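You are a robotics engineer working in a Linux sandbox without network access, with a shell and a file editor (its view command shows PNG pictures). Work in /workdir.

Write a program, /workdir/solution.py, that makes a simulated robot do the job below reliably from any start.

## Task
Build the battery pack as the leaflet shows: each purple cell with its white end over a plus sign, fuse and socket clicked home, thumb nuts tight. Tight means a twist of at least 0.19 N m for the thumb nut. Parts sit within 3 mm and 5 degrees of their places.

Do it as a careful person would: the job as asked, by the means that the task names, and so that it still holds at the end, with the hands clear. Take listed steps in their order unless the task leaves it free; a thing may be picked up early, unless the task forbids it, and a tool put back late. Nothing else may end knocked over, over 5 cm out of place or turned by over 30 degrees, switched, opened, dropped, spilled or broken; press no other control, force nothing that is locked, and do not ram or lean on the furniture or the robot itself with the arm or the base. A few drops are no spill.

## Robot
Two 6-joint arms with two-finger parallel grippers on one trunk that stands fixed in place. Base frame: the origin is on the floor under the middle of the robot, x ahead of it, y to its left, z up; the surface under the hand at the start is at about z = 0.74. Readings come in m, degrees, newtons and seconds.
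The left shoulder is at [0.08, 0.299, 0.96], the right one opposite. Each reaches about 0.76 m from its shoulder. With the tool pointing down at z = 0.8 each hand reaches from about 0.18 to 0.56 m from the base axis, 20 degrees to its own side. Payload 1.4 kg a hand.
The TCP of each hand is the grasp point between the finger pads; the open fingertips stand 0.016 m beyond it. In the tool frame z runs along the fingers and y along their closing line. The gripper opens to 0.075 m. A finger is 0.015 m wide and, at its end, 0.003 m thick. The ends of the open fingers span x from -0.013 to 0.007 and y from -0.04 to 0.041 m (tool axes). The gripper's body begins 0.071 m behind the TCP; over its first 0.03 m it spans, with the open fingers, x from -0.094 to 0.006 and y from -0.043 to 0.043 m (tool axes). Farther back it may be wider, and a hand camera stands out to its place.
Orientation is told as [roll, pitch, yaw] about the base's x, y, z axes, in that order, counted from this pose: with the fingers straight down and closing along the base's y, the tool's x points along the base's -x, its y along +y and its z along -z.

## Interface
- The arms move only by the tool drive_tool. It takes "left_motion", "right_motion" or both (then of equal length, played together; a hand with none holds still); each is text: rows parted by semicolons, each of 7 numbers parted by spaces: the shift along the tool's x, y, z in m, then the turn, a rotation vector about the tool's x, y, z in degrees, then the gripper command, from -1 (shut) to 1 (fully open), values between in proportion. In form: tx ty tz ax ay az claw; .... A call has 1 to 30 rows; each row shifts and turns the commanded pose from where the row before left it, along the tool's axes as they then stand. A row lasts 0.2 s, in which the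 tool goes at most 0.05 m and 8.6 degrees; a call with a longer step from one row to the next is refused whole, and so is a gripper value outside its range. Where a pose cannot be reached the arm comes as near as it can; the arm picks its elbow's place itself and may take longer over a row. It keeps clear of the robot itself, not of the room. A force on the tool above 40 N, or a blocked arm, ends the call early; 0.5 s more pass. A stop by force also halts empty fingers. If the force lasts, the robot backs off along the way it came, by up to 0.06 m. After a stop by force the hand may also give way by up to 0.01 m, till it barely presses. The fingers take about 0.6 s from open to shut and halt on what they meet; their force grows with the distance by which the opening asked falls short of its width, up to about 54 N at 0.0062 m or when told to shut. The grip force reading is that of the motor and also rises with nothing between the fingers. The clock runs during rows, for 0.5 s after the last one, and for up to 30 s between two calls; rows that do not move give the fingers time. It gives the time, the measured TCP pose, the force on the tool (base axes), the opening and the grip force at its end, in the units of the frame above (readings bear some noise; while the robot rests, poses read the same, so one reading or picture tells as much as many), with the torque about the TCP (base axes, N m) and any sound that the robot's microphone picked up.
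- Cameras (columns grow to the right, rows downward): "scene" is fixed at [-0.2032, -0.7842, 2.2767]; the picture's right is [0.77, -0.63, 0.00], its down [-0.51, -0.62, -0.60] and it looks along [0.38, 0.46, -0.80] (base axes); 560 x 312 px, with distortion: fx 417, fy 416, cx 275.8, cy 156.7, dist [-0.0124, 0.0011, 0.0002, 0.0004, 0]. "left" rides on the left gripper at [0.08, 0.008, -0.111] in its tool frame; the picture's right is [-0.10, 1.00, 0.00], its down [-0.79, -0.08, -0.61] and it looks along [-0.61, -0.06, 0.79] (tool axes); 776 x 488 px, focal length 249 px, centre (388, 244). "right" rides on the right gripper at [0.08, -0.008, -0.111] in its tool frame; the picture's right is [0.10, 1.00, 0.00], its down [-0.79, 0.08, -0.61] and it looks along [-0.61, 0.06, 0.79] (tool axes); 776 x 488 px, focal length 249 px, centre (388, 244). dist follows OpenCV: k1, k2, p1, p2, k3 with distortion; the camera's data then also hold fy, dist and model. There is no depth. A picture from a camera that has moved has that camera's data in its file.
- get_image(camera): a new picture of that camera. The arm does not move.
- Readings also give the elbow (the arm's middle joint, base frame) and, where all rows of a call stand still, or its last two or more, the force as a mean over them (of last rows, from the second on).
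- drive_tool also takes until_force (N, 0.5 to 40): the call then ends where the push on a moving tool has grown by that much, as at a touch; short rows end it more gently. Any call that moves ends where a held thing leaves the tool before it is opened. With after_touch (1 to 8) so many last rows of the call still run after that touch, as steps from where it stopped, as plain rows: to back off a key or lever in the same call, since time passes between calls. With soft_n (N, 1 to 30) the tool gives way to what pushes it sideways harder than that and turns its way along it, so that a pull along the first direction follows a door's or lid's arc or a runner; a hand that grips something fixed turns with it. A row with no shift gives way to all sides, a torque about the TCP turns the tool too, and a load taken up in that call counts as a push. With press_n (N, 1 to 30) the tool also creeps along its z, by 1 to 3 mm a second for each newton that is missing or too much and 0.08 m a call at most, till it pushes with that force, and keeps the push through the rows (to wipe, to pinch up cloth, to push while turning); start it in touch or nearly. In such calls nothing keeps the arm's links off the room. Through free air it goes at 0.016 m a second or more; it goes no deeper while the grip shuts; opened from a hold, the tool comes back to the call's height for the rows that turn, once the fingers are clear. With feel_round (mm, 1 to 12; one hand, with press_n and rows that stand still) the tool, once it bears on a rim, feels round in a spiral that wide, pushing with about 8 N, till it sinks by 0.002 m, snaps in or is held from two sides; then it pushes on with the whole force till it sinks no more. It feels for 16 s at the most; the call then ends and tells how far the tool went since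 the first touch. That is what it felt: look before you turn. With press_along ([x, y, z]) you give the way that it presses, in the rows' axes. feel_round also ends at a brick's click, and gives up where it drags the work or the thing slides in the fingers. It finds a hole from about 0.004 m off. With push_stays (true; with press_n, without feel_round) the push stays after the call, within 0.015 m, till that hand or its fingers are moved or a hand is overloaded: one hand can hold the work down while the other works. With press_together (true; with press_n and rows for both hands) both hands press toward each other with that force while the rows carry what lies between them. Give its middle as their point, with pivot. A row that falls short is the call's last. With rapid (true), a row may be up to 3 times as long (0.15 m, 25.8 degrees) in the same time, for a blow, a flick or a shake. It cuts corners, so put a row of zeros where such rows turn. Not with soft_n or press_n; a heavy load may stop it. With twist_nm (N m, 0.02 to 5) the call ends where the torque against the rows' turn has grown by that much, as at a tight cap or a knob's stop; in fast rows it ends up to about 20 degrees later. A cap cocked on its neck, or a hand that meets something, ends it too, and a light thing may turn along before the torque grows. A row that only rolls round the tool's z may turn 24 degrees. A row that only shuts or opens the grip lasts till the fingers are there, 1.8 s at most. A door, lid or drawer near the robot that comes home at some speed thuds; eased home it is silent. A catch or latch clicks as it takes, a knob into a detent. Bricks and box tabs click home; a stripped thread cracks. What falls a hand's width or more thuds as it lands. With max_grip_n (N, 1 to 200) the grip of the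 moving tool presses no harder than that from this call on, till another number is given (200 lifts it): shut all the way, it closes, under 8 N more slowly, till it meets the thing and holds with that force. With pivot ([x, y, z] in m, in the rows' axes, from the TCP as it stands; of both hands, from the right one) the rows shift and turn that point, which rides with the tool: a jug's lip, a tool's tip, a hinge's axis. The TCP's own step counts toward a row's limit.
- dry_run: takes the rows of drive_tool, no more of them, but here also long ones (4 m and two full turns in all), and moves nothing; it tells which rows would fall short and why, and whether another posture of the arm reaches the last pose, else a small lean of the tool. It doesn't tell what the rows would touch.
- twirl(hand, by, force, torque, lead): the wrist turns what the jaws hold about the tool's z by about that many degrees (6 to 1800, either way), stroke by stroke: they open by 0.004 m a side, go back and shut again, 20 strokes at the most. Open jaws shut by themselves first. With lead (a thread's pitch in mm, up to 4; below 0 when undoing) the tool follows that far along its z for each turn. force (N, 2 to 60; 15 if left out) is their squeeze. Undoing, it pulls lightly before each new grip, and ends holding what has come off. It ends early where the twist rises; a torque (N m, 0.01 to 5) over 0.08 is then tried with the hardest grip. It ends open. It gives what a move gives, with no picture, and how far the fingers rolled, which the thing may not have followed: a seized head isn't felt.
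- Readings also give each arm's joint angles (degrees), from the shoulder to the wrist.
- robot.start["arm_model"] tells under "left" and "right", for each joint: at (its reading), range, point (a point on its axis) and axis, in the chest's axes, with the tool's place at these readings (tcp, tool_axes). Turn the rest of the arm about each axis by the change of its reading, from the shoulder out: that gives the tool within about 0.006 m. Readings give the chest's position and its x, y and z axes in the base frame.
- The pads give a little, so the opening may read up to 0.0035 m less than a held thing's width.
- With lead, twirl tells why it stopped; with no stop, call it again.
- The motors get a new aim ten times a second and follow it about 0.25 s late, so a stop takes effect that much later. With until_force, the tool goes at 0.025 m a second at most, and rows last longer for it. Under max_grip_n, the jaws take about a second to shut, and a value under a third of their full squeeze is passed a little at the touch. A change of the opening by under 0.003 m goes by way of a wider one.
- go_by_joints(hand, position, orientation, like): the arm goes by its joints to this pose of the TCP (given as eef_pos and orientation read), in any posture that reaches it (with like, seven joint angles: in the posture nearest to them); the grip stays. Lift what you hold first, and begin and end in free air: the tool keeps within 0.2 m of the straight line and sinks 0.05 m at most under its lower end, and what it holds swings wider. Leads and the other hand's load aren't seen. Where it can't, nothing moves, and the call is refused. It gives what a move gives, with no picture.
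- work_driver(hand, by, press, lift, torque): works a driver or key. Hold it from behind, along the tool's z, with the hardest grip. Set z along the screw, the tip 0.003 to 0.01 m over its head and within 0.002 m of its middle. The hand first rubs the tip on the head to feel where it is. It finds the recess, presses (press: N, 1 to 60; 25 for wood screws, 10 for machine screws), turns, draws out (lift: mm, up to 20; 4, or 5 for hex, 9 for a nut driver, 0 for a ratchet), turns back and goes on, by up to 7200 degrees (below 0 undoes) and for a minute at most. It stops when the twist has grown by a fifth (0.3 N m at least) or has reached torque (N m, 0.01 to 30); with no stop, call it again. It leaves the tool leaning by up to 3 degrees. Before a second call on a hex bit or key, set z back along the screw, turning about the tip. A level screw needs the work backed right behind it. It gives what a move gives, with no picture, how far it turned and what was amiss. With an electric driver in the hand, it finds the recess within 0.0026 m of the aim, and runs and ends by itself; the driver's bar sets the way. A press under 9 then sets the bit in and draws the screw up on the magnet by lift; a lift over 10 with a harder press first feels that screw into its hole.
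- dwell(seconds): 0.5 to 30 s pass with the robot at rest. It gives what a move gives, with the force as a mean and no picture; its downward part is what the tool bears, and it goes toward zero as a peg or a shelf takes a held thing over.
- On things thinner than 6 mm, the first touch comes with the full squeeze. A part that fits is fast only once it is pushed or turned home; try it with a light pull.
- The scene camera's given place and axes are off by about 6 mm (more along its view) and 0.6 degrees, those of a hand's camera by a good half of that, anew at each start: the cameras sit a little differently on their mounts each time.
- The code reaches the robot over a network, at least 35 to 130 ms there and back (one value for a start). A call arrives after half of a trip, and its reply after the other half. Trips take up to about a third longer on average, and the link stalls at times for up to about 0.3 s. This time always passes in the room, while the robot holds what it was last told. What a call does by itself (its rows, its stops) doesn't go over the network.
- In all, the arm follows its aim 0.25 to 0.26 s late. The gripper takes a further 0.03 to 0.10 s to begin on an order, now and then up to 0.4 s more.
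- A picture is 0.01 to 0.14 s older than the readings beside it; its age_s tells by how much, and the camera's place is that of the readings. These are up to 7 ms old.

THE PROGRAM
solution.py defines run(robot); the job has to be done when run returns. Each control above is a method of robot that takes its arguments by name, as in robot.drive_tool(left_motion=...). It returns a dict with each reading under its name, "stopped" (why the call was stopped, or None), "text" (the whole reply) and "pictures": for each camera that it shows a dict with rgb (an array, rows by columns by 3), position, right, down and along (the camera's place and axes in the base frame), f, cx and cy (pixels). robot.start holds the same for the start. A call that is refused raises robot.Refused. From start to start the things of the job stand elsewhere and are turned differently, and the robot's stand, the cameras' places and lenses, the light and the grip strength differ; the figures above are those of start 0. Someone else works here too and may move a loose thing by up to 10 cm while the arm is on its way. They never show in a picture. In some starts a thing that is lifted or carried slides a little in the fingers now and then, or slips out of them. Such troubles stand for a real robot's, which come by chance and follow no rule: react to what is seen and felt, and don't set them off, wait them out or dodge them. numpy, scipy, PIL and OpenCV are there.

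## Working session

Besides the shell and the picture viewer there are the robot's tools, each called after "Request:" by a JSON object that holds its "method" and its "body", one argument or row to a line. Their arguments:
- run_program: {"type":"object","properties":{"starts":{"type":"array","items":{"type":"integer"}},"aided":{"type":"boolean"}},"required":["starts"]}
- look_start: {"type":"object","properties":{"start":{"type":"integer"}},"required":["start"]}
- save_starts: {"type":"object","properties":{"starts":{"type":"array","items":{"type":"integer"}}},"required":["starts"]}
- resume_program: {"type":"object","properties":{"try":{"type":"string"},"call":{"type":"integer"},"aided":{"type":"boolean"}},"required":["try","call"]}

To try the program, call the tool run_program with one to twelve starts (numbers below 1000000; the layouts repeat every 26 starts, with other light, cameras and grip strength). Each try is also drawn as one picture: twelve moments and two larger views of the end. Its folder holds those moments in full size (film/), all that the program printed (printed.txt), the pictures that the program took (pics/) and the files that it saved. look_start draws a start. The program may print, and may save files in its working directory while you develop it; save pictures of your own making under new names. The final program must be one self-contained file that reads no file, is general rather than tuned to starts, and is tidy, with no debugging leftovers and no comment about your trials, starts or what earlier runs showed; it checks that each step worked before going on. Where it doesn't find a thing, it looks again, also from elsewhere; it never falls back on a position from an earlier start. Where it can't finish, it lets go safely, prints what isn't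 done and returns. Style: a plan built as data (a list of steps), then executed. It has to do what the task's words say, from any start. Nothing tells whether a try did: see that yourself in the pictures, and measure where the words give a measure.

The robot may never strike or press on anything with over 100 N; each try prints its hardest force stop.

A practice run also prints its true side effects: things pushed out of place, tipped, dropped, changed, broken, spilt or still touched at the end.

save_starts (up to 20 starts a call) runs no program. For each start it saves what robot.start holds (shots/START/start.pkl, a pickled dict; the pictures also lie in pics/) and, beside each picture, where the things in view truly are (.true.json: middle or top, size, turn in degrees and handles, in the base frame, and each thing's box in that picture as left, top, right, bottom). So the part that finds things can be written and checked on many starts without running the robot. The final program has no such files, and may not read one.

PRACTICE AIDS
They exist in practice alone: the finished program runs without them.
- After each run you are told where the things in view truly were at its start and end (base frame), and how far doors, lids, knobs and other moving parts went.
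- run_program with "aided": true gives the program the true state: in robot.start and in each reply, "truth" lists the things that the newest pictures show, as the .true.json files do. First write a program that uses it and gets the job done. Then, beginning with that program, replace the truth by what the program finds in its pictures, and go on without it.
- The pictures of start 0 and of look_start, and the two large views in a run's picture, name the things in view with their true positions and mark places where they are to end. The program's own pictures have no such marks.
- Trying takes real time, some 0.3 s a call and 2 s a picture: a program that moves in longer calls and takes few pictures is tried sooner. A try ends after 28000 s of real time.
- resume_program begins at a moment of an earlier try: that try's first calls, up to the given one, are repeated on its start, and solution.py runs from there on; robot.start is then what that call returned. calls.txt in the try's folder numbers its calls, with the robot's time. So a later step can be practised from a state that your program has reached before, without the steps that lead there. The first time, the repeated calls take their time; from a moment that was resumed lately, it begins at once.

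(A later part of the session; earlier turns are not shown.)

```bash
cd /workdir/dev/src; cat i_*.py j_*.py
```

```text
from h_find import *  # dev

# ---------------------------------------------------------------- looking round

# Rows of places for the first look round: x, and how far the hand tips forward.
NEAR_ROWS = ((250, -8), (370, 0))
FAR_ROWS = ((470, 15), (520, 30))
WORK_DEPTH = 300.0
SWEEP_YS = {"left": (410, 200, 0), "right": (-500, -290, -90)}
INVENTORY = ({MAT: 1, TRAY: 1}, {BAR: 1, LID: 1},
             {RED_PLATE: 1, BLUE_PLATE: 1, CELL: 8, FUSE: 1, NUT: 4, SOCKET: 1, BOARD: 1})
JOINT_WEIGHTS = np.array([2, 1.5, 1, 1, 1, 0.7])


def spot_housing(views):
    """The view that shows the housing best, and the fit to it."""
    matches = [(*match, view) for view in views for match in
               Overhead([view], (300, -420), (720, 320)).search(HOUSING_PATTERN, np.arange(-20, 21, 2), 1, 0)]
    fits = [(view, fit_housing(view, at, 0.75)) for _, at, view in sorted(matches, key=lambda match: -match[0])[:3]]
    note("   spot", [(round(f.share, 2), f.count, f.pose[:3, 3].round()) for v, f in fits])  # dev
    fits = [(view, fit) for view, fit in fits if fit.share > 0.5 and fit.support > 150]
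    return max(fits, key=lambda pair: pair[1].share * pair[1].support, default=None)


class Lookout:
    """Moves the arms about with empty hands, and keeps the scene true to what their cameras show."""

    def __init__(self, robot):
        self.arms = [Arm(robot, side) for side in ("left", "right")]
        self.scene, self.housing, self.working, self.area = Scene(), None, None, None

    def go(self, arm, joints, opening=FULL_GAP, points=None, skip=()):
        """Takes an arm to a joint pose, once the other arm is out of its way. The points are those that need room."""
        if self.working not in (None, arm):
            self.park()
        self.working = arm
        points = hand_points(opening) if points is None else points
        if arm.astray:
            arm.get_bearings()
        if opening > arm.opening + 5 and self.scene.clearance(arm.tool, points, skip)[0] < 8:
            arm.follow(self.scene.raised(arm, arm.goal, arm.tool[2, 3] + 40))
        arm.opening = opening
        if not arm.follow(self.scene.way(arm, joints, points, skip), 36):
            raise Trouble("the %s arm was stopped on its way: %s" % (arm.side, arm.stopped))

    def park(self):
        arm = self.working
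        if arm:
            self.go(arm, arm.joints_for(tool_pose((230, 470 * arm.sign, 230), 40 * arm.sign)))
            self.working = None

    def sweep(self, arm, rows, farthest=np.inf, aside=0.0):
        """Pictures from rows of places high above the bench; each is drawn back till it is in reach."""
        views = []
        for k, y in enumerate(np.add(SWEEP_YS[arm.side], aside)):
            for x, forward in rows[::(-1) ** k]:
                yaw = 0.4 * heading((x, y) - arm.model.foot[:2])
                joints = arm.joints_for(np.array([tool_pose((min(x, farthest) - back, y, 190), yaw, forward)
                                                  for back in range(0, 200, 10)]))
                easy = arm.model.slack(joints) > 6
                if easy.any():
                    self.go(arm, joints[easy.argmax()], (75, 50, 25, 8)[len(views) % 4], hand_points(FULL_GAP))
                    views.append(arm.look())
        return views

    def first_look(self, arm):
        """An arm's first pictures. Gives them, how well its camera's seat is known, and its best sight of the housing."""
        views = self.sweep(arm, NEAR_ROWS)
        arm.balance, information = colour_balance(views), measure_mount(arm, views)
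        for view in views:
            arm.situate(view)
        glimpse = Scene()
        glimpse.chart(views, 0)
        for aside in (0, -70 * arm.sign, 70 * arm.sign):
            views += self.sweep(arm, FAR_ROWS, glimpse.corner[0] + WORK_DEPTH, aside)
            sighting = spot_housing(views)
            if sighting:
                return views, information, sighting
        raise Trouble("the housing was not found")

    def circle_housing(self, arm, seen):
        """Pictures of the housing from postures as unlike as can be, to each other and to those seen from."""
        options = np.vstack([self.scene.viewpoints(arm, apply(self.housing.pose, (0, y, 15)),
                                                   [(40, 0, 70), (45, 0, 130), (50, 0, 200)])[0] for y in (-90, 0, 90)])
        chosen, views = [], []
        for _ in range(9):
            apart = np.linalg.norm((options[:, None] - (seen + chosen)) * JOINT_WEIGHTS, axis=2).min(1)
            chosen.append(options[apart.argmax()])
        while chosen:
            self.go(arm, chosen.pop(np.abs(chosen - arm.joints).sum(1).argmin()))
            views.append(arm.look())
        return views

    def survey(self):
        """Calibrates the arms and finds all things. Gives the side of the plus sign in each of the cells' places."""
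        views, mounts, sightings = zip(*map(self.first_look, self.arms))
        views, first = sum(views, []), sightings[0][1].pose
        calibration = Calibration(self.arms, dict(zip(self.arms, mounts)),
                                  shift(*first[:2, 3], JIG_LIFT) @ turn(Z, heading(first[:3, 0])))
        for view, fit in sightings:
            calibration.add(view, fit)
        calibration.take(views)
        self.housing = Thing(CASE, calibration.housing)
        self.scene.things.append(self.housing)
        self.scene.chart(views, TALLEST_PART)
        self.area = (self.scene.corner[0] - 40, WHOLE_BENCH[0][1]), (self.housing.place[0] + 190, self.scene.corner[1] + 40)
        for arm in self.arms[::-1]:
            views += self.circle_housing(arm, [view.joints for view in views if view.arm is arm])
        calibration.take(views)
        self.housing.pose = calibration.housing
        log("H", self.housing.place, heading(self.housing.pose[:3, 0]), [(len(calibration.sightings[a]), np.sqrt((calibration.misses(a) ** 2).mean()).round(2), round(a.sharpness, 2)) for a in self.arms])  # dev
        overhead = Overhead(views, *self.area)
        for wanted in INVENTORY * 2:
            find(self.scene, overhead, wanted)
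        self.scene.things += [Thing(RACK, thing.pose) for thing in self.scene.things
                              if thing.kind in (RED_PLATE, BLUE_PLATE) and thing.place[2] > 18]
        self.scene.chart(views, 0)
        log("found", len(self.scene.things), " ".join("%s%.2f" % (t.kind.name[:3], t.score) for t in self.scene.things))  # dev
        self.views = views  # dev
        dark = overhead.share((BLACK, DARK), 12)
        marks = apply(self.housing.pose, grid((22, 26, -22, -26), CELL_YS, 0)).reshape(2, 2, -1, 3)
        log("marks", dark[overhead.cells(marks)].mean(1).round(2).tolist())  # dev
        return np.where(np.subtract(*dark[overhead.cells(marks)].mean(1)) > 0, 1, -1)
from i_survey import *  # dev

# ---------------------------------------------------------------- choosing grasps

TAKING_MARGINS = (7.0, 4.5, 2.5)
LEAVING_MARGINS = (4.0, 2.2, 1.3)
REGRASP_COST = 3.5
LIFT = 45.0
PLATES = (BLUE_PLATE, RED_PLATE)
HAND_OUTPOSTS = np.vstack([grid((-5.5, 5.5), 0, TIP), grid(-98, (-45, 45), -54), grid(99, (-20, 20), -100)])
Grasps = collections.namedtuple("Grasps", "tools widths costs")


class Crowded(Trouble):
    """A thing can't be taken where it lies."""


def spread(a, b, points):
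    """How far the points get apart at most, in two poses: along the bench, and in height."""
    apart = apply(a, points) - apply(b, points)
    return np.hypot(apart[:, 0], apart[:, 1]).max(), np.abs(apart[:, 2]).max()


def same_way_round(kind, at, like):
    """The pose, with a round thing turned about its axis to be most like the other pose."""
    if kind.spin is None:
        return at
    options = at @ turn(kind.spin, np.arange(0, 360, 0.5))
    return options[(options * like)[:, :3, :3].sum((1, 2)).argmax()]


@functools.lru_cache(maxsize=None)
def grasps_of(kind):
    """The ways to hold a kind of thing: tool poses in its frame, each with the width held and a cost."""
    tilts = np.arange(0, 360, 5 if kind.size.max() < 40 else 7.5)
    corner = 4 * np.minimum(np.abs(np.sin(np.radians(tilts))), np.abs(np.cos(np.radians(tilts))))
    tools, widths, costs = [], [], []
    for (axis, width, depth, points), sign, shallow in itertools.product(kind.holds, (1, -1), (0, 1.7)):
        y, z = sign * axis, np.roll(axis, 1)
        facing = pose(axes=np.array([np.cross(y, z), y, z]).T) @ turn(Y, tilts)
        facing[:, :3, 3] = facing[:, :3, 2] * (depth - shallow - corner - TIP)[:, None]
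        hand = hand_points(width + 4)[::3, :3]
        for point in points:
            own = shift(*point) @ facing
            inside = (hand @ own[:, :3, :3].transpose(0, 2, 1) + own[:, None, :3, 3]).reshape(-1, 3)
            own = own[kind.body.distance(inside).reshape(len(own), -1).min(1) > 1]
            off_middle = np.linalg.norm(point) / (0.3 * kind.size.max() + 10)
            tools.append(own)
            widths += [width] * len(own)
            costs += [0.5 * shallow + off_middle ** 2 + 1.5 * (width > 50)] * len(own)
    return Grasps(np.concatenate(tools), np.array(widths), np.array(costs))


def away(tool):
    """The way up that keeps each finger in its own plane."""
    return unit(Z - tool[:3, 1] * tool[2, 1])


def effort(arm, tools):
    """What it costs to work with the tool there; infinite where the arm can't, or can't lift from there."""
    costs = np.full(tools.shape[:-2], np.inf, np.float32)
    lowest = (tools[..., 2, :3] @ HAND_OUTPOSTS.T).min(-1) + tools[..., 2, 3]
    possible = (tools[..., 2, 2] < -0.45) & (lowest > 0.5)
    tools = tools[possible]
    joints = arm.joints_for(tools)
    room = np.minimum(arm.model.slack(joints), arm.model.slack(arm.joints_for(shift(z=LIFT) @ tools)) + 4)
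    tilt = np.degrees(np.arccos(np.minimum(-tools[:, 2, 2], 1)))
    cost = (np.maximum(32 - joints[:, 2], 0) / 11) ** 2 + (np.maximum(14 - room, 0) / 9) ** 2 + (tilt / 45) ** 2
    costs[possible] = np.where(room > 2.5, cost, np.inf)
    return costs


def crowding(room):
    return np.where(room > 0.2, (np.maximum(3 - room, 0) / 1.6) ** 2, np.inf)


class Station:
    """Poses in which a thing may be taken or left, and the cost of that by arm, pose and grasp.

    Till it has been checked, a cost counts only what is in the way of the fingers' corners.
    The things in `skip` aren't in the way, and all others are `leeway` mm farther off than they seem."""

    def __init__(self, scene, arms, grasps, poses, costs, margins, skip=(), usable=None, leeway=0.0):
        self.scene, self.grasps, self.poses, self.margins = scene, grasps, np.array(poses), margins
        self.skip, self.leeway, self.checked = skip, leeway, {}
        self.costs = np.full((len(arms), len(poses), len(grasps.costs)), np.inf, np.float32)
        for a, arm in enumerate(arms):
            chosen = np.arange(len(grasps.costs)) if usable is None else np.flatnonzero(usable[a])
            for p in np.array_split(np.arange(len(poses)), len(poses) * len(chosen) // 50000 + 1):
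                tools = self.poses[p, None] @ grasps.tools[chosen]
                self.costs[a][np.ix_(p, chosen)] = effort(arm, tools) + np.array(costs)[p, None]
        self.crowding = np.zeros(self.costs.shape[1:], np.float32)
        for width in set(grasps.widths) if usable is None else ():
            p, g = np.nonzero(np.isfinite(self.costs).any(0) & (grasps.widths == width))
            corners = hand_points(width + 2 * margins[-1])[-FINGER_CORNERS:]
            room = scene.clearance(self.poses[p] @ grasps.tools[g], corners, skip, 3)
            self.crowding[p, g] = crowding(room + leeway)
        self.costs += self.crowding
        self.least = self.costs.min(1)

    def tightness(self, tool, width):
        """The cost of the things that crowd the hand at a grasp, and the opening at which it is least."""
        frames = np.array([shift(*height * away(tool)) @ tool for height in (0, 7, 16, 30)])
        widest, best = self.margins[0], (np.inf, width + 2 * self.margins[-1])
        for margin in np.minimum(self.margins, (FULL_GAP - width) / 2):
            room = self.scene.clearance(frames, hand_points(width + 2 * margin), self.skip, 4).min() + self.leeway
            best = min(best, (float(crowding(room)) + (widest - margin) ** 2 / widest / 4, width + 2 * margin))
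            if room > 3 or room < -8:
                break
        return best

    def check(self, p, g):
        """Counts in what crowds the hand. Tells whether that was new."""
        if (p, g) in self.checked:
            return False
        cost, self.checked[p, g] = self.tightness(self.poses[p] @ self.grasps.tools[g], self.grasps.widths[g])
        self.costs[:, p, g] += max(cost - self.crowding[p, g], 0) if cost < np.inf else cost
        self.least[:, g] = self.costs[:, :, g].min(1)
        return True

    def check_best(self, a, g):
        """Checks poses till the best one for that arm and grasp is known. Tells whether anything was new."""
        fresh = False
        while np.isfinite(self.least[a, g]) and self.check(self.costs[a, :, g].argmin(), g):
            fresh = True
        return fresh


def cheapest(costs):
    return np.unravel_index(costs.argmin(), costs.shape)


def best_grasp(*stations):
    """The least cost of a grasp that suits all the stations, with its arm and number."""
    while True:
        costs = sum(station.least for station in stations) + stations[0].grasps.costs
        a, g = cheapest(costs)
        if costs[a, g] == np.inf or not any(station.check_best(a, g) for station in stations):
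            return costs[a, g], a, g


class Source(Station):
    """The ways to take a thing. Fingers that close on it askew turn it on the bench, or tip a standing plate.

    After each failure with the thing, other grasps are favoured."""

    def __init__(self, scene, arms, thing):
        kind, self.thing = thing.kind, thing
        sunk = max(scene.ground(thing.place) - apply(thing.pose, kind.body.corners)[:, 2].min(), 0)
        thing.pose = shift(z=min(sunk, 3)) @ thing.pose
        hemmed_in = any(other.kind in (CASE, TRAY) and other.distance([thing.place * [1, 1, 0] + 3 * Z])[0] < 2
                        for other in scene.things)
        if kind in PLATES and thing.pose[2, 2] > 0.9:
            angles = np.arange(-28, 29, 7)
            skewed = thing.pose @ shift(z=12) @ turn(Y, angles) @ shift(z=-12)
        else:
            angles = np.zeros(1) if kind is NUT or hemmed_in or kind.size.max() > 100 else np.arange(-24, 25, 12)
            skewed = shift(*thing.place) @ turn(Z, angles) @ shift(*-thing.place) @ thing.pose
        spins = np.array([UPRIGHT]) if kind.spin is None else kind.twins
        self.skews = np.repeat(angles, len(spins))
        super().__init__(scene, arms, grasps_of(kind), (skewed[:, None] @ spins).reshape(-1, 4, 4),
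                         (self.skews / 10) ** 2 + np.abs(self.skews) / 10, TAKING_MARGINS, [thing])
        self.costs += 1.5 * thing.failures * np.random.default_rng(thing.failures).random(len(self.grasps.costs))
        self.least = self.costs.min(1)

    def check(self, p, g):
        self.skip = () if self.skews[p] else [self.thing]
        return super().check(p, g)


class Move:
    """An arm takes a thing and leaves it: in its seat or, if that can't be done with one grasp, at a spare place."""

    def __init__(self, arms, source, a, g, spare=None):
        p = source.costs[a, :, g].argmin()
        self.arm, self.thing, self.spare = arms[a], source.thing, spare
        self.grasp, self.width, self.opening = source.grasps.tools[g], source.grasps.widths[g], source.checked[p, g]
        self.turned, self.askew = inv(self.thing.pose) @ source.poses[p], source.skews[p] != 0
        log("  move", self.thing.kind.name, self.thing.place.round(), self.arm.side, "w", self.width, "open", self.opening, "skew", source.skews[p], "cost", source.least[a, g], "joints", self.arm.joints_for(source.poses[p] @ self.grasp).round(), "direct" if spare is None else spare[:3, 3].round())  # dev


def spare_places(scene, thing, near, count=700):
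    """Poses on bare bench, clear of all things, in which the thing can lie; and their costs."""
    kind, random = thing.kind, np.random.default_rng(len(scene.things) + int(thing.place[0]))
    cells = np.argwhere(scene.bare > 16) * scene.area.step + scene.area.low
    cells = cells[(cells[:, 0] < 600) & (np.linalg.norm(cells - near[:2], axis=1) < 450)]
    rests = random.choice(len(kind.rests), 6 * count, p=unit(np.r_[3.0, np.ones(len(kind.rests) - 1)]) ** 2)
    poses = turn(Z, random.uniform(0, 360, len(rests))) @ np.array(kind.rests)[rests]
    poses[:, :2, 3] += cells[random.integers(len(cells), size=len(rests))]
    corners = np.c_[grid(*kind.body.bounds.T), np.zeros(8)]
    skin = np.vstack([corners, kind.skin[::len(kind.skin) // 25 + 1]])
    world = skin[:, :3] @ poses[:, :3, :3].transpose(0, 2, 1) + poses[:, None, :3, 3]
    good = np.flatnonzero(scene.bare[scene.area.cells(world)].min(1) > 8)
    for other in scene.things:
        if other is not thing:
            good = good[other.distance(world[good].reshape(-1, 3)).reshape(len(good), -1).min(1) > 16]
    good = good[:count]
    return poses[good], 2.5 * (rests[good] > 0) + np.linalg.norm(poses[good, :2, 3] - near[:2], axis=1) / 500


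def plan_move(scene, arms, things, seat=None):
    """The next move that takes one of the things toward the seat; without a seat, one out of the way."""
    kind, grasps = things[0].kind, grasps_of(things[0].kind)
    sources, direct, last = [], (np.inf,), 0.0
    if seat:
        target = Station(scene, arms, grasps, *seat.options(), LEAVING_MARGINS, things)
        last = best_grasp(target)[0]
        if last == np.inf:
            raise Trouble("no hand can leave the %s in its place" % kind.name)
    for thing in things:
        sources.append(Source(scene, arms, thing))
        if seat:
            direct = min(direct, (*best_grasp(sources[-1], target), sources[-1]), key=lambda option: option[0])
        if direct[0] < last + 1.5:
            break
    first, source = min(((best_grasp(source)[0], source) for source in sources), key=lambda option: option[0])
    log("  plan first", first, "last", last, "direct", direct[0])  # dev
    if first == np.inf:
        raise Crowded("no hand can take the %s" % kind.name)
    if direct[0] > first + last + REGRASP_COST:
        thing = source.thing
        usable = source.least + grasps.costs < first + 6
        if seat:
            usable |= target.least + grasps.costs < last + 6
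        poses, costs = spare_places(scene, thing, (thing.place + seat.place) / 2 if seat else thing.place)
        spare = Station(scene, arms, grasps, poses, costs, TAKING_MARGINS, [thing], usable)
        some = np.flatnonzero(usable.any(0))
        tipped = np.linalg.norm(poses[:, 2, :3] - (seat.pose if seat else kind.rests[0])[2, :3], axis=1)
        while len(poses):
            there = spare.costs[..., some] + (source.least + grasps.costs)[:, None, some]
            onward = spare.costs[..., some] + ((target.least if seat else 0 * usable) + grasps.costs)[:, None, some]
            costs = there.min((0, 2)) + np.minimum(onward.min((0, 2)), 40 + 20 * tipped) + REGRASP_COST
            p = costs.argmin()
            if costs[p] >= direct[0]:
                break
            (a1, g1), (a2, g2) = ((a, some[g]) for a, g in (cheapest(there[:, p]), cheapest(onward[:, p])))
            goes_on = seat and np.isfinite(onward[a2, p].min())
            if not (source.check_best(a1, g1) or spare.check(p, g1)
                    or goes_on and (target.check_best(a2, g2) or spare.check(p, g2))):
                log("  relay", costs[p], "then", arms[a2].side, spare.costs[a2, p, g2])  # dev
                return Move(arms, source, a1, g1, poses[p])
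    if direct[0] == np.inf:
        raise Trouble("no grasp takes the %s to its place" % kind.name)
    return Move(arms, direct[3], *direct[1:3])


class Seat:
    """Where a part belongs, and how it gets there.

    entry: the height over the seat from which it can touch the housing. throat: the height below which nothing
    can hold it up any more. drops: where it may be let go, as (y, z) from the seat. leans: the angles by which
    its far side may then be up, about the pivot. ways: each lists stops on the way in, as (x, y, z, degrees
    about x, degrees about y) from the seat; some lie beyond a wall, which then guides the part.
    push: the force with which it is felt in; without one it is lowered. snaps: it has to click home.
    thread: how far it is then screwed down."""

    def __init__(self, housing, name, kind, place, yaw=0.0, entry=15.0, throat=5.0, drops=((0, 0),), leans=(0,),
                 pivot=(0, 0, 0), ways=(), push=0.0, snaps=False, thread=0.0):
        self.name, self.kind, self.pose = name, kind, housing @ shift(*place) @ turn(Z, yaw)
        self.place, self.axes = self.pose[:3, 3], housing[:3, :3]
        self.entry, self.throat, self.drops, self.leans, self.pivot = entry, throat, drops, leans, np.array(pivot, float)
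        self.ways = (*ways, ((0, 0, entry + 5, 0, 0), (0, 0, 0, 0, 0)))
        self.push, self.snaps, self.thread = push, snaps, thread

    def options(self):
        """The poses in which the part may be let go, and their costs."""
        poses, costs = [], []
        for (aside, drop), lean in itertools.product(self.drops, self.leans):
            leaning = shift(*self.pivot) @ turn(Y, -lean) @ shift(*-self.pivot)
            poses.append(shift(*self.axes @ (0, aside, drop)) @ self.pose @ leaning @ self.kind.twins)
            costs += [abs(aside) / 4 + drop / 5 + (lean / 6) ** 2] * len(self.kind.twins)
        return np.concatenate(poses), costs

    def stops(self, release, way):
        """The part's poses on a way in, for one pose to let it go in."""
        above = release[2, 3] - self.place[2]
        return np.array([nudged(release, np.r_[self.axes @ (x, y, max(z - above, 0)), self.axes[:, :2] @ np.radians(tips)])
                         for x, y, z, *tips in way])

    def home(self, at):
        """The seat's pose that is most like a pose of the part."""
        options = self.pose @ self.kind.twins
        return same_way_round(self.kind, options[np.linalg.norm(rotvec(options @ inv(at)), axis=1).argmin()], at)

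    def miss(self, at):
        """How far a pose of the part is from the seat at most: along the bench, and in height."""
        return spread(at, self.home(at), self.kind.body.corners)

    def holds(self, at):
        sideways, height = self.miss(at)
        return sideways < 5.5 and height < min(self.throat - 1, 2.6 + self.kind.size.max() / 65)
```

```bash
cd /workdir/dev/src; cat k_*.py
```

```text
from j_plan import *  # dev

# ---------------------------------------------------------------- taking and leaving things

# Where a thing is in the tool's frame, when it is looked at from near by or from high up.
CLOSE_SPOTS = ((60, 0, 10), (50, 0, 50), (30, 0, 100), (0, 0, 170))
HIGH_SPOTS = ((40, 0, 140), (20, 0, 200), (-20, 0, 280))
RESTING_LEVELS = (0, 9, 21, 33, 45)
FAINT_SCORE, FAIR_SCORE = 0.4, 0.5
HOVER = 30.0
RUN_UP = 16.0
GUARD_N = 22.0
PINCH_N = 14.0
DEPTH_DOUBT = 4.0
PITCH = 1.0
STROKE_GAP, STROKE_STEP = 44.0, 5
TURNING_N = 26.0
# The reading at which a nut counts as tight: 0.19 N m, the joints' friction, and a margin.
TIGHT_NM = 0.36


class Load:
    """A thing in a hand. `grasp` is the tool's pose in the thing's frame."""

    def __init__(self, arm, thing, grasp, width):
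        self.arm, self.thing, self.grasp, self.taken, self.width = arm, thing, grasp, grasp, width
        self.known = stiffness(np.array([2, 2, 1.3]), 1, arm.tool[:3, :3].T) + stiffness(np.array([50, 0.4, 50]), 50)

    @property
    def pose(self):
        return self.arm.tool @ inv(self.grasp)

    @property
    def corners(self):
        """The corners of the thing's bounding box, in the tool's frame."""
        return apply(inv(self.grasp), grid(*self.thing.kind.body.bounds.T))

    @property
    def points(self):
        skin = apply(inv(self.grasp), self.thing.kind.skin[:, :3])
        return np.vstack([np.c_[skin, np.zeros(len(skin))], hand_points(self.width)])

    @property
    def held(self):
        return max(self.width - 6, 0.8) < self.arm.gap < self.width + 2.5

    def check(self):
        if not self.held:
            raise Trouble("the %s is not in the fingers" % self.thing.kind.name)

    def measure(self, view, others):
        """Updates the grasp from a picture. The thing can slide and turn only between the pads.

        One picture tells little of depth and of that turn, so it needs a much better fit to be believed in these."""
        tool, shape = view.camera @ inv(self.arm.mount), self.thing.kind.shape
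        tip, axes = shift(z=TIP - 4), np.kron(np.eye(2), tool[:3, :3])

        def about_tip(information, at):
            return moved_to(axes @ information @ axes.T, (tool @ tip)[:3, 3], at[:3, 3])

        def attempt(degrees, doubt, slide):
            at = tool @ tip @ turn(Y, degrees) @ inv(tip) @ inv(self.grasp)
            pads = stiffness(np.array([4, 0.4, 4]), np.array([0.7, doubt, 0.7]))
            fit = Fit([view], shape, at, about_tip(pads, at), others, (6, 3.5, 2, 1.5), 400, slide, shaded=True)
            fit.score, change = quality(fit), difference(inv(tool) @ fit.pose, inv(self.grasp))
            fit.merit = fit.score - 0.1 * (doubt > 2) - 0.2 * abs(change[4]) - 0.005 * np.linalg.norm(change[:3])
            return fit

        fits = [attempt(0, 1, 0), attempt(0, 1, 9), attempt(0, 8, 0)]
        if max(fit.score for fit in fits) < 0.75 * self.arm.sharpness:
            fits += [attempt(degrees, 8, 12) for degrees in (-12, 12, -28, 28)]
        best = max(fits, key=lambda fit: fit.merit)
        before = self.grasp  # dev
        if best.score > 0.35:
            known = self.known if best in fits[:2] else stiffness(np.array([3, 0.4, 3]), np.array([0.7, 25, 0.7]))
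            at, sight = tool @ inv(self.taken), np.r_[unit(best.pose[:3, 3] - view.camera[:3, 3]), 0, 0, 0]
            seen = np.linalg.inv(np.linalg.inv(best.information + stiffness(30, 30)) + DEPTH_DOUBT ** 2 * np.outer(sight, sight))
            self.grasp = inv(nudged(at, np.linalg.solve(seen + about_tip(known, at), seen @ difference(best.pose, at)))) @ tool
            self.taken = self.taken if best in fits[:2] else self.grasp
        log("    held", np.round([f.score for f in fits], 2).tolist(), fits.index(best), best.count, *[difference(p, inv(before)) * [1, 1, 1, 57, 57, 57] for p in (inv(tool) @ best.pose, inv(self.grasp))], "gap", self.arm.gap)  # dev
        return best


class Searcher(Lookout):
    """Looks closely at things, and for those that aren't where they were."""

    def __init__(self, robot):
        super().__init__(robot)
        self.load, self.searches = None, 0

    def sight_housing(self, arm):
        """A picture, placed by what it shows of the housing. Notes the arm's error as it now stands."""
        view = arm.look()
        others = self.scene.around(self.housing.place, 180, [self.housing, self.load and self.load.thing])
        others = [(shape, arm.error @ at) for shape, at in others]
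        others += [(self.load.thing.kind.shape, self.load.pose)] if self.load else []
        fits = []
        for x, y in ((0, 0), (4, 0), (-4, 0), (0, 5), (0, -5)):
            guess = shift(x, y) @ arm.error @ self.housing.pose
            prior = moved_to(stiffness(3, 0.6), arm.tool[:3, 3], guess[:3, 3])
            fits.append(Fit([view], HOUSING, guess, prior, others, (7, 4, 2.5, 1.5), 700))
            if fits[-1].share > 0.6 * arm.sharpness:
                break
        fit = max(fits, key=lambda fit: fit.share)
        if fit.support > 60 and fit.share > 0.4 * arm.sharpness:
            arm.error = fit.pose @ inv(self.housing.pose)
        log("    housing", fit.share, fit.count, len(fits), "err", difference(arm.error @ arm.tool, arm.tool) * [1, 1, 1, 57, 57, 57])  # dev
        view.fit = fit; fit.pose = inv(arm.error) @ fit.pose  # dev
        view.camera = inv(arm.error) @ view.camera
        return view

    def views_of(self, place, count, spots):
        """Pictures of a place from different sides, by the arm that is best placed."""
        offers = []
        for arm in self.arms:
            joints, cameras = self.scene.viewpoints(arm, place, spots)
            if len(joints):
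                ways = cameras[:, :3, 3] - place
                costs = np.log(np.linalg.norm(ways, axis=1)) + 2.5 * np.maximum(0.72 - unit(ways)[:, 2], 0)
                offers.append((np.sort(costs)[:25].mean() - 0.02 * np.log(len(costs)) - 0.05 * (arm is self.working),
                               arm, joints, unit(ways), costs))
        if not offers:
            return []
        _, arm, joints, ways, costs = min(offers, key=lambda offer: offer[0])
        views = []
        for _ in range(count):
            i = (costs + np.abs(joints - arm.joints).max(1) / 500).argmin()
            costs = costs + 0.8 * np.exp(-np.sum((ways - ways[i]) ** 2, 1) / 0.35)
            self.go(arm, joints[i])
            arm.error = np.eye(4)
            views.append(self.sight_housing(arm) if self.over_housing(place) else arm.look())
        return views

    def over_housing(self, place):
        return self.housing.distance([[*place[:2], JIG_LIFT]])[0] < 0

    def match(self, thing, views, area, hints=()):
        """Takes for the thing's pose the one that fits the views best: a hint, or one anywhere in the area."""
        def options():
            yield from (Thing(thing.kind, at) for at in hints)
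            overhead = Overhead(views, *area)
            yield from guesses(scene, overhead, thing.kind, 1, (0,) if thing.kind is LID else RESTING_LEVELS)

        scene = copy.copy(self.scene)
        scene.things = [other for other in scene.things if other is not thing]
        fits = [other for other in rate(scene, views, options(), 1) if not clash(other, scene.things)] if views else []
        best = max(fits, key=lambda other: other.score, default=Thing(thing.kind, thing.pose))
        log("  match", thing.kind.name, thing.score, "->", np.round([f.score for f in fits], 2).tolist(), difference(best.pose, thing.pose) * [1, 1, 1, 57, 57, 57])  # dev
        [show("match %.2f" % best.score, v, best.place, 20 + 0.5 * thing.kind.size.max(), [(Edges(v, thing.kind.shape, best.pose, scene.around(best.place, 100), 300), best.pose)]) for v in best_views(views, best.place, 3)]  # dev
        if best.score > FAINT_SCORE:
            thing.pose = best.pose
        thing.score = best.score
        return best.score

    def look_closely(self, thing, hints=()):
        """Looks at a thing's place from near by. Gives how well the thing is seen there."""
        reach = 35 + thing.kind.size.max() / 2
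        views = self.views_of(thing.place + 60 * (reach > 85) * Z, 3, CLOSE_SPOTS)
        return self.match(thing, views, (thing.place - reach, thing.place + reach), [*hints, thing.pose])

    def search(self, thing):
        """Looks for a thing round its last place, then over the whole bench."""
        if thing in self.scene.things:
            views = self.views_of(thing.place * [1, 1, 0], 5, HIGH_SPOTS)
            if self.match(thing, views, (thing.place - 220, thing.place + 220)) > FAINT_SCORE:
                if self.look_closely(thing) > FAIR_SCORE:
                    return
            self.scene.things.remove(thing)
        self.searches += 1
        views = [view for arm in sorted(self.arms, key=lambda arm: arm is not self.working) for view in self.sweep(
            arm, NEAR_ROWS + FAR_ROWS, self.scene.corner[0] + WORK_DEPTH, 70 * np.sin(2 * self.searches))]
        if self.match(thing, views, self.area) > FAINT_SCORE:
            self.scene.things.append(thing)
            if self.look_closely(thing) > FAINT_SCORE:
                return
            self.scene.things.remove(thing)
        raise Trouble("the %s is not to be found" % thing.kind.name)

    def make_sure(self, thing):
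        """Finds out just how a thing lies, wherever it is."""
        if thing.score < FAINT_SCORE or self.look_closely(thing) < FAIR_SCORE:
            self.search(thing)
        thing.sure = True


class Handler(Searcher):
    """Takes things, leaves them, presses and screws them."""

    def hover(self, arm, tool, opening=None):
        """Comes down to a tool pose from wherever the arm is: with its load, or with its fingers that wide."""
        above = self.scene.raised(arm, arm.model.clip(arm.joints_for(tool)), tool[2, 3] + RUN_UP)
        if self.load:
            self.go(arm, above, 0, self.load.points, [self.load.thing])
        else:
            self.go(arm, above, opening)
        arm.error = np.eye(4)
        if not arm.glide(tool):
            raise Trouble("the hand met something: %s" % arm.stopped)
        arm.learn_lag(0.8)

    @staticmethod
    def settle(arm, tool, points, within, up=Z):
        """Comes to a tool pose exactly. The joints stick, so each try comes down anew and mends the last one's miss."""
        for _ in range(2):
            if not (arm.glide(shift(*RUN_UP * up) @ tool, 12) and arm.glide(tool, until_force=GUARD_N)):
                raise Trouble("the hand met something: %s" % arm.stopped)
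            arm.learn_lag(0.7)
            sideways, height = spread(arm.tool, tool, points)
            log("    settle", sideways, height)  # dev
            if sideways < within and height < 2.5 * within:
                break

    @staticmethod
    def back_off(arm, height=HOVER):
        arm.glide(shift(*height * away(arm.meant)) @ arm.meant)

    # ------------------------------------------------------------ taking

    def take(self, move):
        arm, thing, kind = move.arm, move.thing, move.thing.kind
        tool = thing.pose @ move.turned @ move.grasp
        tips = grid((-5, 5), (-move.opening / 2, move.opening / 2), TIP)
        self.hover(arm, shift(*HOVER * away(tool)) @ tool, move.opening)
        view, thing.sure = arm.look(), False
        fit = locate(self.scene, thing, [view], 4, 4, False, 1.6, 0.4)
        change = difference(fit.pose, thing.pose)
        log("    hover", fit.score, fit.count, change * [1, 1, 1, 57, 57, 57])  # dev
        show("hover %.2f" % fit.score, view, tool[:3, 3] + 12 * tool[:3, 2], 15 + 0.4 * kind.size.max(), [(fit.edges[0], fit.own[0])])  # dev
        if fit.score < FAINT_SCORE or np.linalg.norm(change[:3]) > 10:
            thing.score = fit.score
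            raise Trouble("the %s is not where it was" % kind.name)
        tool = same_way_round(kind, fit.pose, thing.pose) @ move.turned @ move.grasp
        self.settle(arm, shift(*14 * away(tool)) @ tool, tips, 0.25 * (move.opening - move.width) / 2, away(tool))
        arm.glide(tool, until_force=GUARD_N)
        miss = (inv(tool) @ arm.tool)[:3, 3]
        log("    down", difference(arm.tool, tool) * [1, 1, 1, 57, 57, 57], arm.force)  # dev
        if arm.tool[2, 3] - tool[2, 3] > 4:
            self.back_off(arm)
            raise Trouble("the fingers don't get round the %s" % kind.name)
        self.load = Load(arm, thing, shift(*move.grasp[:3, [0, 2]] @ miss[[0, 2]]) @ move.grasp, move.width)
        if move.askew and kind in PLATES:
            arm.grip(0, max_grip_n=PINCH_N)
            log("    pinch", arm.gap)  # dev
            arm.glide(shift(z=14) @ tool, 5, until_force=GUARD_N)
            log("    pinch", arm.gap, arm.force)  # dev
        arm.grip(0, max_grip_n=200)
        log("    gap", arm.gap, "of", move.width)  # dev
        if not (move.askew or self.load.held):
            self.let_go(move.opening)
            raise Trouble("the fingers did not get hold of the %s" % kind.name)
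        self.back_off(arm)
        self.load.check()

    # ------------------------------------------------------------ leaving

    def choose_release(self, poses, costs):
        """The best of the poses to let the load go in, as it is now held; and how far to open there."""
        load = self.load
        held = Grasps(load.grasp[None], np.array([load.width]), np.zeros(1))
        station = Station(self.scene, [load.arm], held, poses, costs, LEAVING_MARGINS, [load.thing], leeway=0.7)
        station.check_best(0, 0)
        if station.least[0, 0] == np.inf:
            raise Trouble("the %s can't be set down as it is held" % load.thing.kind.name)
        p = station.costs[0, :, 0].argmin()
        return station.poses[p], station.checked[p, 0]

    def let_go(self, opening):
        load, self.load = self.load, None
        load.thing.pose = inv(load.arm.error) @ load.pose
        load.arm.grip(opening)
        self.back_off(load.arm)

    def touch_down(self):
        """Lowers the load, if it is still held, till it meets what is under it."""
        load, arm = self.load, self.load.arm
        if arm.gap > 0.8:
            arm.glide(shift(z=-apply(arm.tool, load.points[:, :3])[:, 2].min()) @ arm.tool, 6, until_force=8)

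    def put_away(self, planned=None):
        """Leaves the load at a spare place: the planned one if it can; at the worst, tipped as it is held."""
        load, arm, kind = self.load, self.load.arm, self.load.thing.kind
        poses, costs = spare_places(self.scene, load.thing, load.pose[:3, 3] if planned is None else planned[:3, 3])
        tipped = np.array([pose(at[:3, 3], turn(Z, 15 * (k % 7 - 3))[:3, :3] @ load.pose[:3, :3])
                           for k, at in enumerate(poses[:100])])
        tipped[:, 2, 3] = -(tipped[:, 2, :3] @ kind.body.corners.T).min(1)
        poses, costs = np.r_[poses, tipped], np.r_[costs, costs[:100] + 15]
        if planned is not None:
            poses, costs = np.r_[poses, [planned]], np.r_[costs, -6]
        at, _ = self.choose_release(poses, costs)
        for _ in range(2):
            self.hover(arm, shift(z=HOVER) @ at @ load.grasp)
            load.check()
            view = arm.look()
            fit = load.measure(view, self.scene.around(at[:3, 3], 100, [load.thing]))
            show("spare %.2f" % fit.score, view, load.pose[:3, 3], 20 + 0.5 * kind.size.max(), [(fit.edges[0], fit.pose)])  # dev
            if max(spread(load.pose, shift(z=HOVER) @ at, kind.body.corners)) < 10:
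                break
            at, _ = self.choose_release(poses, costs)
        arm.glide(shift(z=-0.5) @ at @ load.grasp, 6, until_force=GUARD_N)
        self.let_go(min(load.width + 9, FULL_GAP))
        load.thing.pose = squared_up(kind, at)
        load.thing.sure = min(np.linalg.norm(tipped_by(kind, at, rest)) for rest in kind.rests) < 0.05

    def measure_load(self, seat):
        """Looks at the load and the housing together. Gives the load's pose in the scene."""
        load, arm = self.load, self.load.arm
        load.check()
        view = self.sight_housing(arm)
        fit = load.measure(view, self.scene.around(seat.place, 60 + seat.kind.size.max() / 2, [load.thing]))
        show("load %.2f h%.2f" % (fit.score, view.fit.share), view, apply(inv(arm.error) @ arm.tool, (0, 0, 20)), 35 + 0.25 * seat.kind.size.max(), [(fit.edges[0], fit.pose), (view.fit.edges[0], view.fit.pose)])  # dev
        HOOKS["meas"](self, seat, fit, view)  # dev
        return inv(arm.error) @ load.pose

    def choose_way(self, seat, release, failed):
        """The way in that suits the hand best, and has failed least. The last one, straight down, is a makeshift."""
        load, costs = self.load, []
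        for way in seat.ways:
            tools = seat.stops(release, way)[:-1] @ load.grasp
            room = self.scene.clearance(tools, hand_points(load.width), [load.thing]).min()
            costs.append(effort(load.arm, tools).max() + 2 * max(1 - room, 0) + 4 * failed.count(way))
        log("    ways", np.round(costs, 1).tolist())  # dev
        return seat.ways[np.argmin(np.r_[costs[:-1], min(costs[-1], 20) + 7])]

    def line_up(self, seat, failed):
        """Brings the load to the start of a way in. Gives the way, the pose to let go in, and how far to open there."""
        load, arm = self.load, self.load.arm
        release, opening = self.choose_release(*seat.options())
        way = self.choose_way(seat, release, failed)
        within = 2.4 if len(way) > 2 else 1.0 + seat.kind.size.max() / 300
        self.hover(arm, seat.stops(release, way)[0] @ load.grasp)
        for attempt in range(4):
            now = self.measure_load(seat)
            poses, costs = seat.options()
            apart = np.linalg.norm(difference(poses, release) * [1, 1, 0, 30, 30, 30], axis=1)
            release, opening = self.choose_release(poses, costs + np.minimum(apart, 1) + apart / 10)
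            first = seat.stops(release, way)[0]
            miss = spread(now, first, seat.kind.body.corners)
            log("  line-up", miss[0], miss[1], "release", difference(release, seat.home(release)) * [1, 1, 1, 57, 57, 57], opening)  # dev
            if miss[0] < within * (1 + attempt / 3) and miss[1] < 4 or attempt == 3:
                return way, release, opening
            if miss[0] > 15:
                self.hover(arm, first @ load.grasp)
            else:
                self.settle(arm, arm.error @ first @ load.grasp, load.corners, within)

    def wiggle(self, reach, degrees, depth=4.0):
        """Bears down lightly on what the load has met, and moves it round in widening loops."""
        load, arm = self.load, self.load.arm
        tool, middle = arm.meant, load.pose[:3, 3]
        tool[2, 3] = arm.tool[2, 3] - depth
        k = np.arange(56)
        size = np.minimum(1, np.minimum((k + 4) / 40, (55 - k) / 6))
        tools = [shift(*middle + reach * s * np.array([np.cos(a), np.sin(a), 0])) @ turn(Z, degrees * s * np.sin(0.43 * a))
                 @ shift(*-middle) @ tool for s, a in zip(size, k * np.pi / 4)]
        arm.glide(tool)
        arm.play(arm.model.clip(arm.joints_for(np.array(tools))))
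        log("    wiggle", arm.tool[2, 3] - tool[2, 3] - depth, arm.force)  # dev

    def lower(self, at):
        """Lowers the load toward a pose, but stops once it is held up. Gives by how much the hand stays above."""
        arm = self.load.arm
        tool = arm.error @ at @ self.load.grasp
        drop = arm.meant[2, 3] - tool[2, 3]
        for rest in np.linspace(drop, 0, int(max(drop, 0) / 11) + 2)[1:]:
            free = arm.glide(shift(z=rest) @ tool, 5, until_force=GUARD_N)
            log("    down", rest, difference(arm.tool, shift(z=rest) @ tool) * [1, 1, 1, 57, 57, 57], arm.force)  # dev
            if not free or arm.tool[2, 3] > tool[2, 3] + rest + 4:
                break
        self.load.check()
        return arm.tool[2, 3] - tool[2, 3]

    def is_in(self, seat, release):
        """Whether a picture shows the load past all that could hold it up, or as low as it should be let go."""
        now, corners = self.measure_load(seat), seat.kind.body.corners
        rise, drop = ((apply(at, corners) - apply(seat.home(at), corners))[:, 2] for at in (now, release))
        log("  inserted", rise.max(), drop.max(), difference(now, release) * [1, 1, 1, 57, 57, 57])  # dev
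        return (rise < np.maximum(seat.throat, drop + 3.5)).all()

    def work_in(self, seat, stops, release):
        """Takes the lined-up load down its way, and wiggles it where it is held up. Tells whether it got in."""
        reaches = [3.5, 5.5]
        for left, stop in zip(range(len(stops))[::-1], stops):
            while self.lower(stop) > (6.5 if left else 4.5) or not (left or self.is_in(seat, release)):
                if not reaches:
                    return False
                reach = reaches.pop(0)
                self.wiggle(reach, min(reach * 60 / seat.kind.size.max(), 4))
        return True

    def feel_in(self, seat, stops, release):
        """Lets the lined-up load find its way in by touch, and pushes it home. Tells whether it got there."""
        arm, clicks = self.load.arm, self.load.arm.clicks
        self.lower(stops[-1])
        arm.bear_down(seat.push, feel_round=4)
        log("    felt", arm.clicks - clicks, arm.force)  # dev
        return self.is_in(seat, release) or seat.snaps and arm.clicks > clicks

    def insert(self, seat):
        """Brings the load into its seat and lets it go."""
        failed = []
        while len(failed) < 3:
            way, release, opening = self.line_up(seat, failed)
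            if (self.feel_in if seat.push else self.work_in)(seat, seat.stops(release, way)[1:], release):
                return self.let_go(opening)
            failed.append(way)
            self.back_off(self.load.arm, seat.entry)
        raise Trouble("the %s does not go in" % seat.name)

    # ------------------------------------------------------------ pressing and screwing

    def press(self, thing, force):
        """Presses a part down with the shut fingertips: in its middle, or toward its higher end."""
        kind = thing.kind
        spots = apply(thing.pose, np.outer((0, -0.27, 0.27), kind.size * (kind.size > 50) * (kind.size == kind.size.max())))
        spot = spots[(spots[:, 2] + (1, 0, 0)).argmax()]
        eye = inv(thing.pose) @ shift(*spot + 100 * Z)
        top = spot + Z * (100 - min(kind.body.cast(eye[:3, 3], -eye[None, :3, 2])[0][0], 100))
        tools = np.array([tool_pose((0, 0, 5 * np.sin(np.radians(forward))), yaw, forward) @ shift(z=-TIP)
                          for yaw in range(-180, 180, 10) for forward in range(0, 51, 10)])
        tips = Grasps(tools, np.zeros(len(tools)), np.zeros(len(tools)))
        cost, a, g = best_grasp(Station(self.scene, self.arms, tips, [shift(*top)], [0], (0.1,), [thing], leeway=1.0))
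        if cost == np.inf:
            raise Trouble("no finger gets at the %s" % kind.name)
        arm, tool = self.arms[a], shift(*top) @ tools[g]
        self.hover(arm, shift(z=20) @ tool, 0)
        self.sight_housing(arm)
        self.settle(arm, shift(z=8) @ arm.error @ tool, [TIP * Z], 1.0)
        arm.glide(arm.error @ tool, 4, until_force=GUARD_N)
        arm.bear_down(force)
        log("  pressed", difference(arm.tool, arm.error @ tool)[:3], arm.force)  # dev
        self.back_off(arm)

    def best_stroke(self, nut):
        """The arm and the tool poses for the longest easy clockwise stroke round a nut."""
        offers = []
        for arm, forward in itertools.product(self.arms, range(0, 56, 5)):
            yaws = heading(nut.place - arm.model.foot) + np.arange(120, -121, -STROKE_STEP)
            tools = np.array([tool_pose(nut.place + 2.6 * Z, yaw, forward) @ shift(z=3.5 - TIP) for yaw in yaws])
            joints = arm.joints_for(tools)
            easy = (arm.model.slack(joints) > 6) & (arm.model.slack(arm.joints_for(shift(z=LIFT) @ tools)) > 0)
            easy[easy] = self.scene.clearance(shift(z=-4) @ tools[easy], hand_points(STROKE_GAP), [nut]) > 2
            for good, run in itertools.groupby(range(len(yaws)), easy.__getitem__):
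                run = list(run)
                if good and len(run) > 6:
                    strain = np.maximum(35 - joints[run, 2].min(), 0)
                    offers.append((STROKE_STEP * len(run) - 0.5 * forward - 2 * strain, arm, tools[run]))
        if not offers:
            raise Trouble("no hand can turn the nut")
        return max(offers, key=lambda offer: offer[0])[1:]

    @staticmethod
    def twist(arm, place):
        """The torque with which a nut at that place resists the hand."""
        return arm.moment[2] + np.cross(arm.tool[:3, 3] - place, arm.force)[2] / 1000

    def screw_down(self, nut, thread):
        """Runs a nut down stroke by stroke. Once it stops, it is drawn tight in small steps; gives the torque."""
        arm, tools = self.best_stroke(nut)
        self.hover(arm, shift(z=HOVER) @ tools[0], STROKE_GAP)
        fit = locate(self.scene, nut, [self.sight_housing(arm)], 1.5, 2, False, 1.0, 0.4)
        place = apply(arm.error, fit.pose[:3, 3] if fit.score > FAIR_SCORE else nut.place)
        log("  stroke", arm.side, len(tools), np.degrees(np.arccos(-tools[0, 2, 2])), fit.score, fit.pose[:3, 3] - nut.place)  # dev
        tools, turned, tightenings, torque = shift(*place - nut.place) @ tools, 0.0, 0, 0.0
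        self.settle(arm, shift(z=12) @ tools[0], [TIP * Z], 1.5)
        arm.glide(tools[0], until_force=GUARD_N)
        while turned < 360 * (thread / PITCH + 4) and tightenings < 4:
            stroke = shift(z=-min(turned / 360 * PITCH, thread)) @ tools
            joints = arm.joints_for(stroke)
            arm.grip(0, max_grip_n=TURNING_N + 8 * max(tightenings - 1, 0))
            if not 21 < arm.gap < 28:
                break
            if tightenings:
                torque = 0.0
                for step in joints[1:9]:
                    arm.follow(step, 15)
                    torque = max(torque, self.twist(arm, place))
                    log("    twist", self.twist(arm, place))  # dev
                    if torque > TIGHT_NM:
                        break
            else:
                arm.follow(joints, 40, twist_nm=0.15)
            snug = arm.stopped or self.twist(arm, place) > 0.2 or torque > 0.2
            reached = np.linalg.norm(joints - arm.joints, axis=1).argmin()
            turned, tightenings = turned + STROKE_STEP * reached, tightenings + 1 if snug else 0
            log("    turned", turned, arm.gap, self.twist(arm, place), difference(arm.tool, stroke[reached])[:3], arm.force)  # dev
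            arm.grip(STROKE_GAP)
            if torque > TIGHT_NM:
                break
            if arm.astray:
                arm.get_bearings()
            arm.follow(joints[reached::-1], 40)
            arm.learn_lag(0.7)
            if np.linalg.norm(arm.tool[:3, 3] - stroke[0, :3, 3]) > 3:
                arm.follow(joints[0])
        arm.grip(STROKE_GAP, max_grip_n=200)
        self.back_off(arm)
        nut.pose = shift(z=-min(turned / 360 * PITCH, thread)) @ nut.pose
        return torque
```

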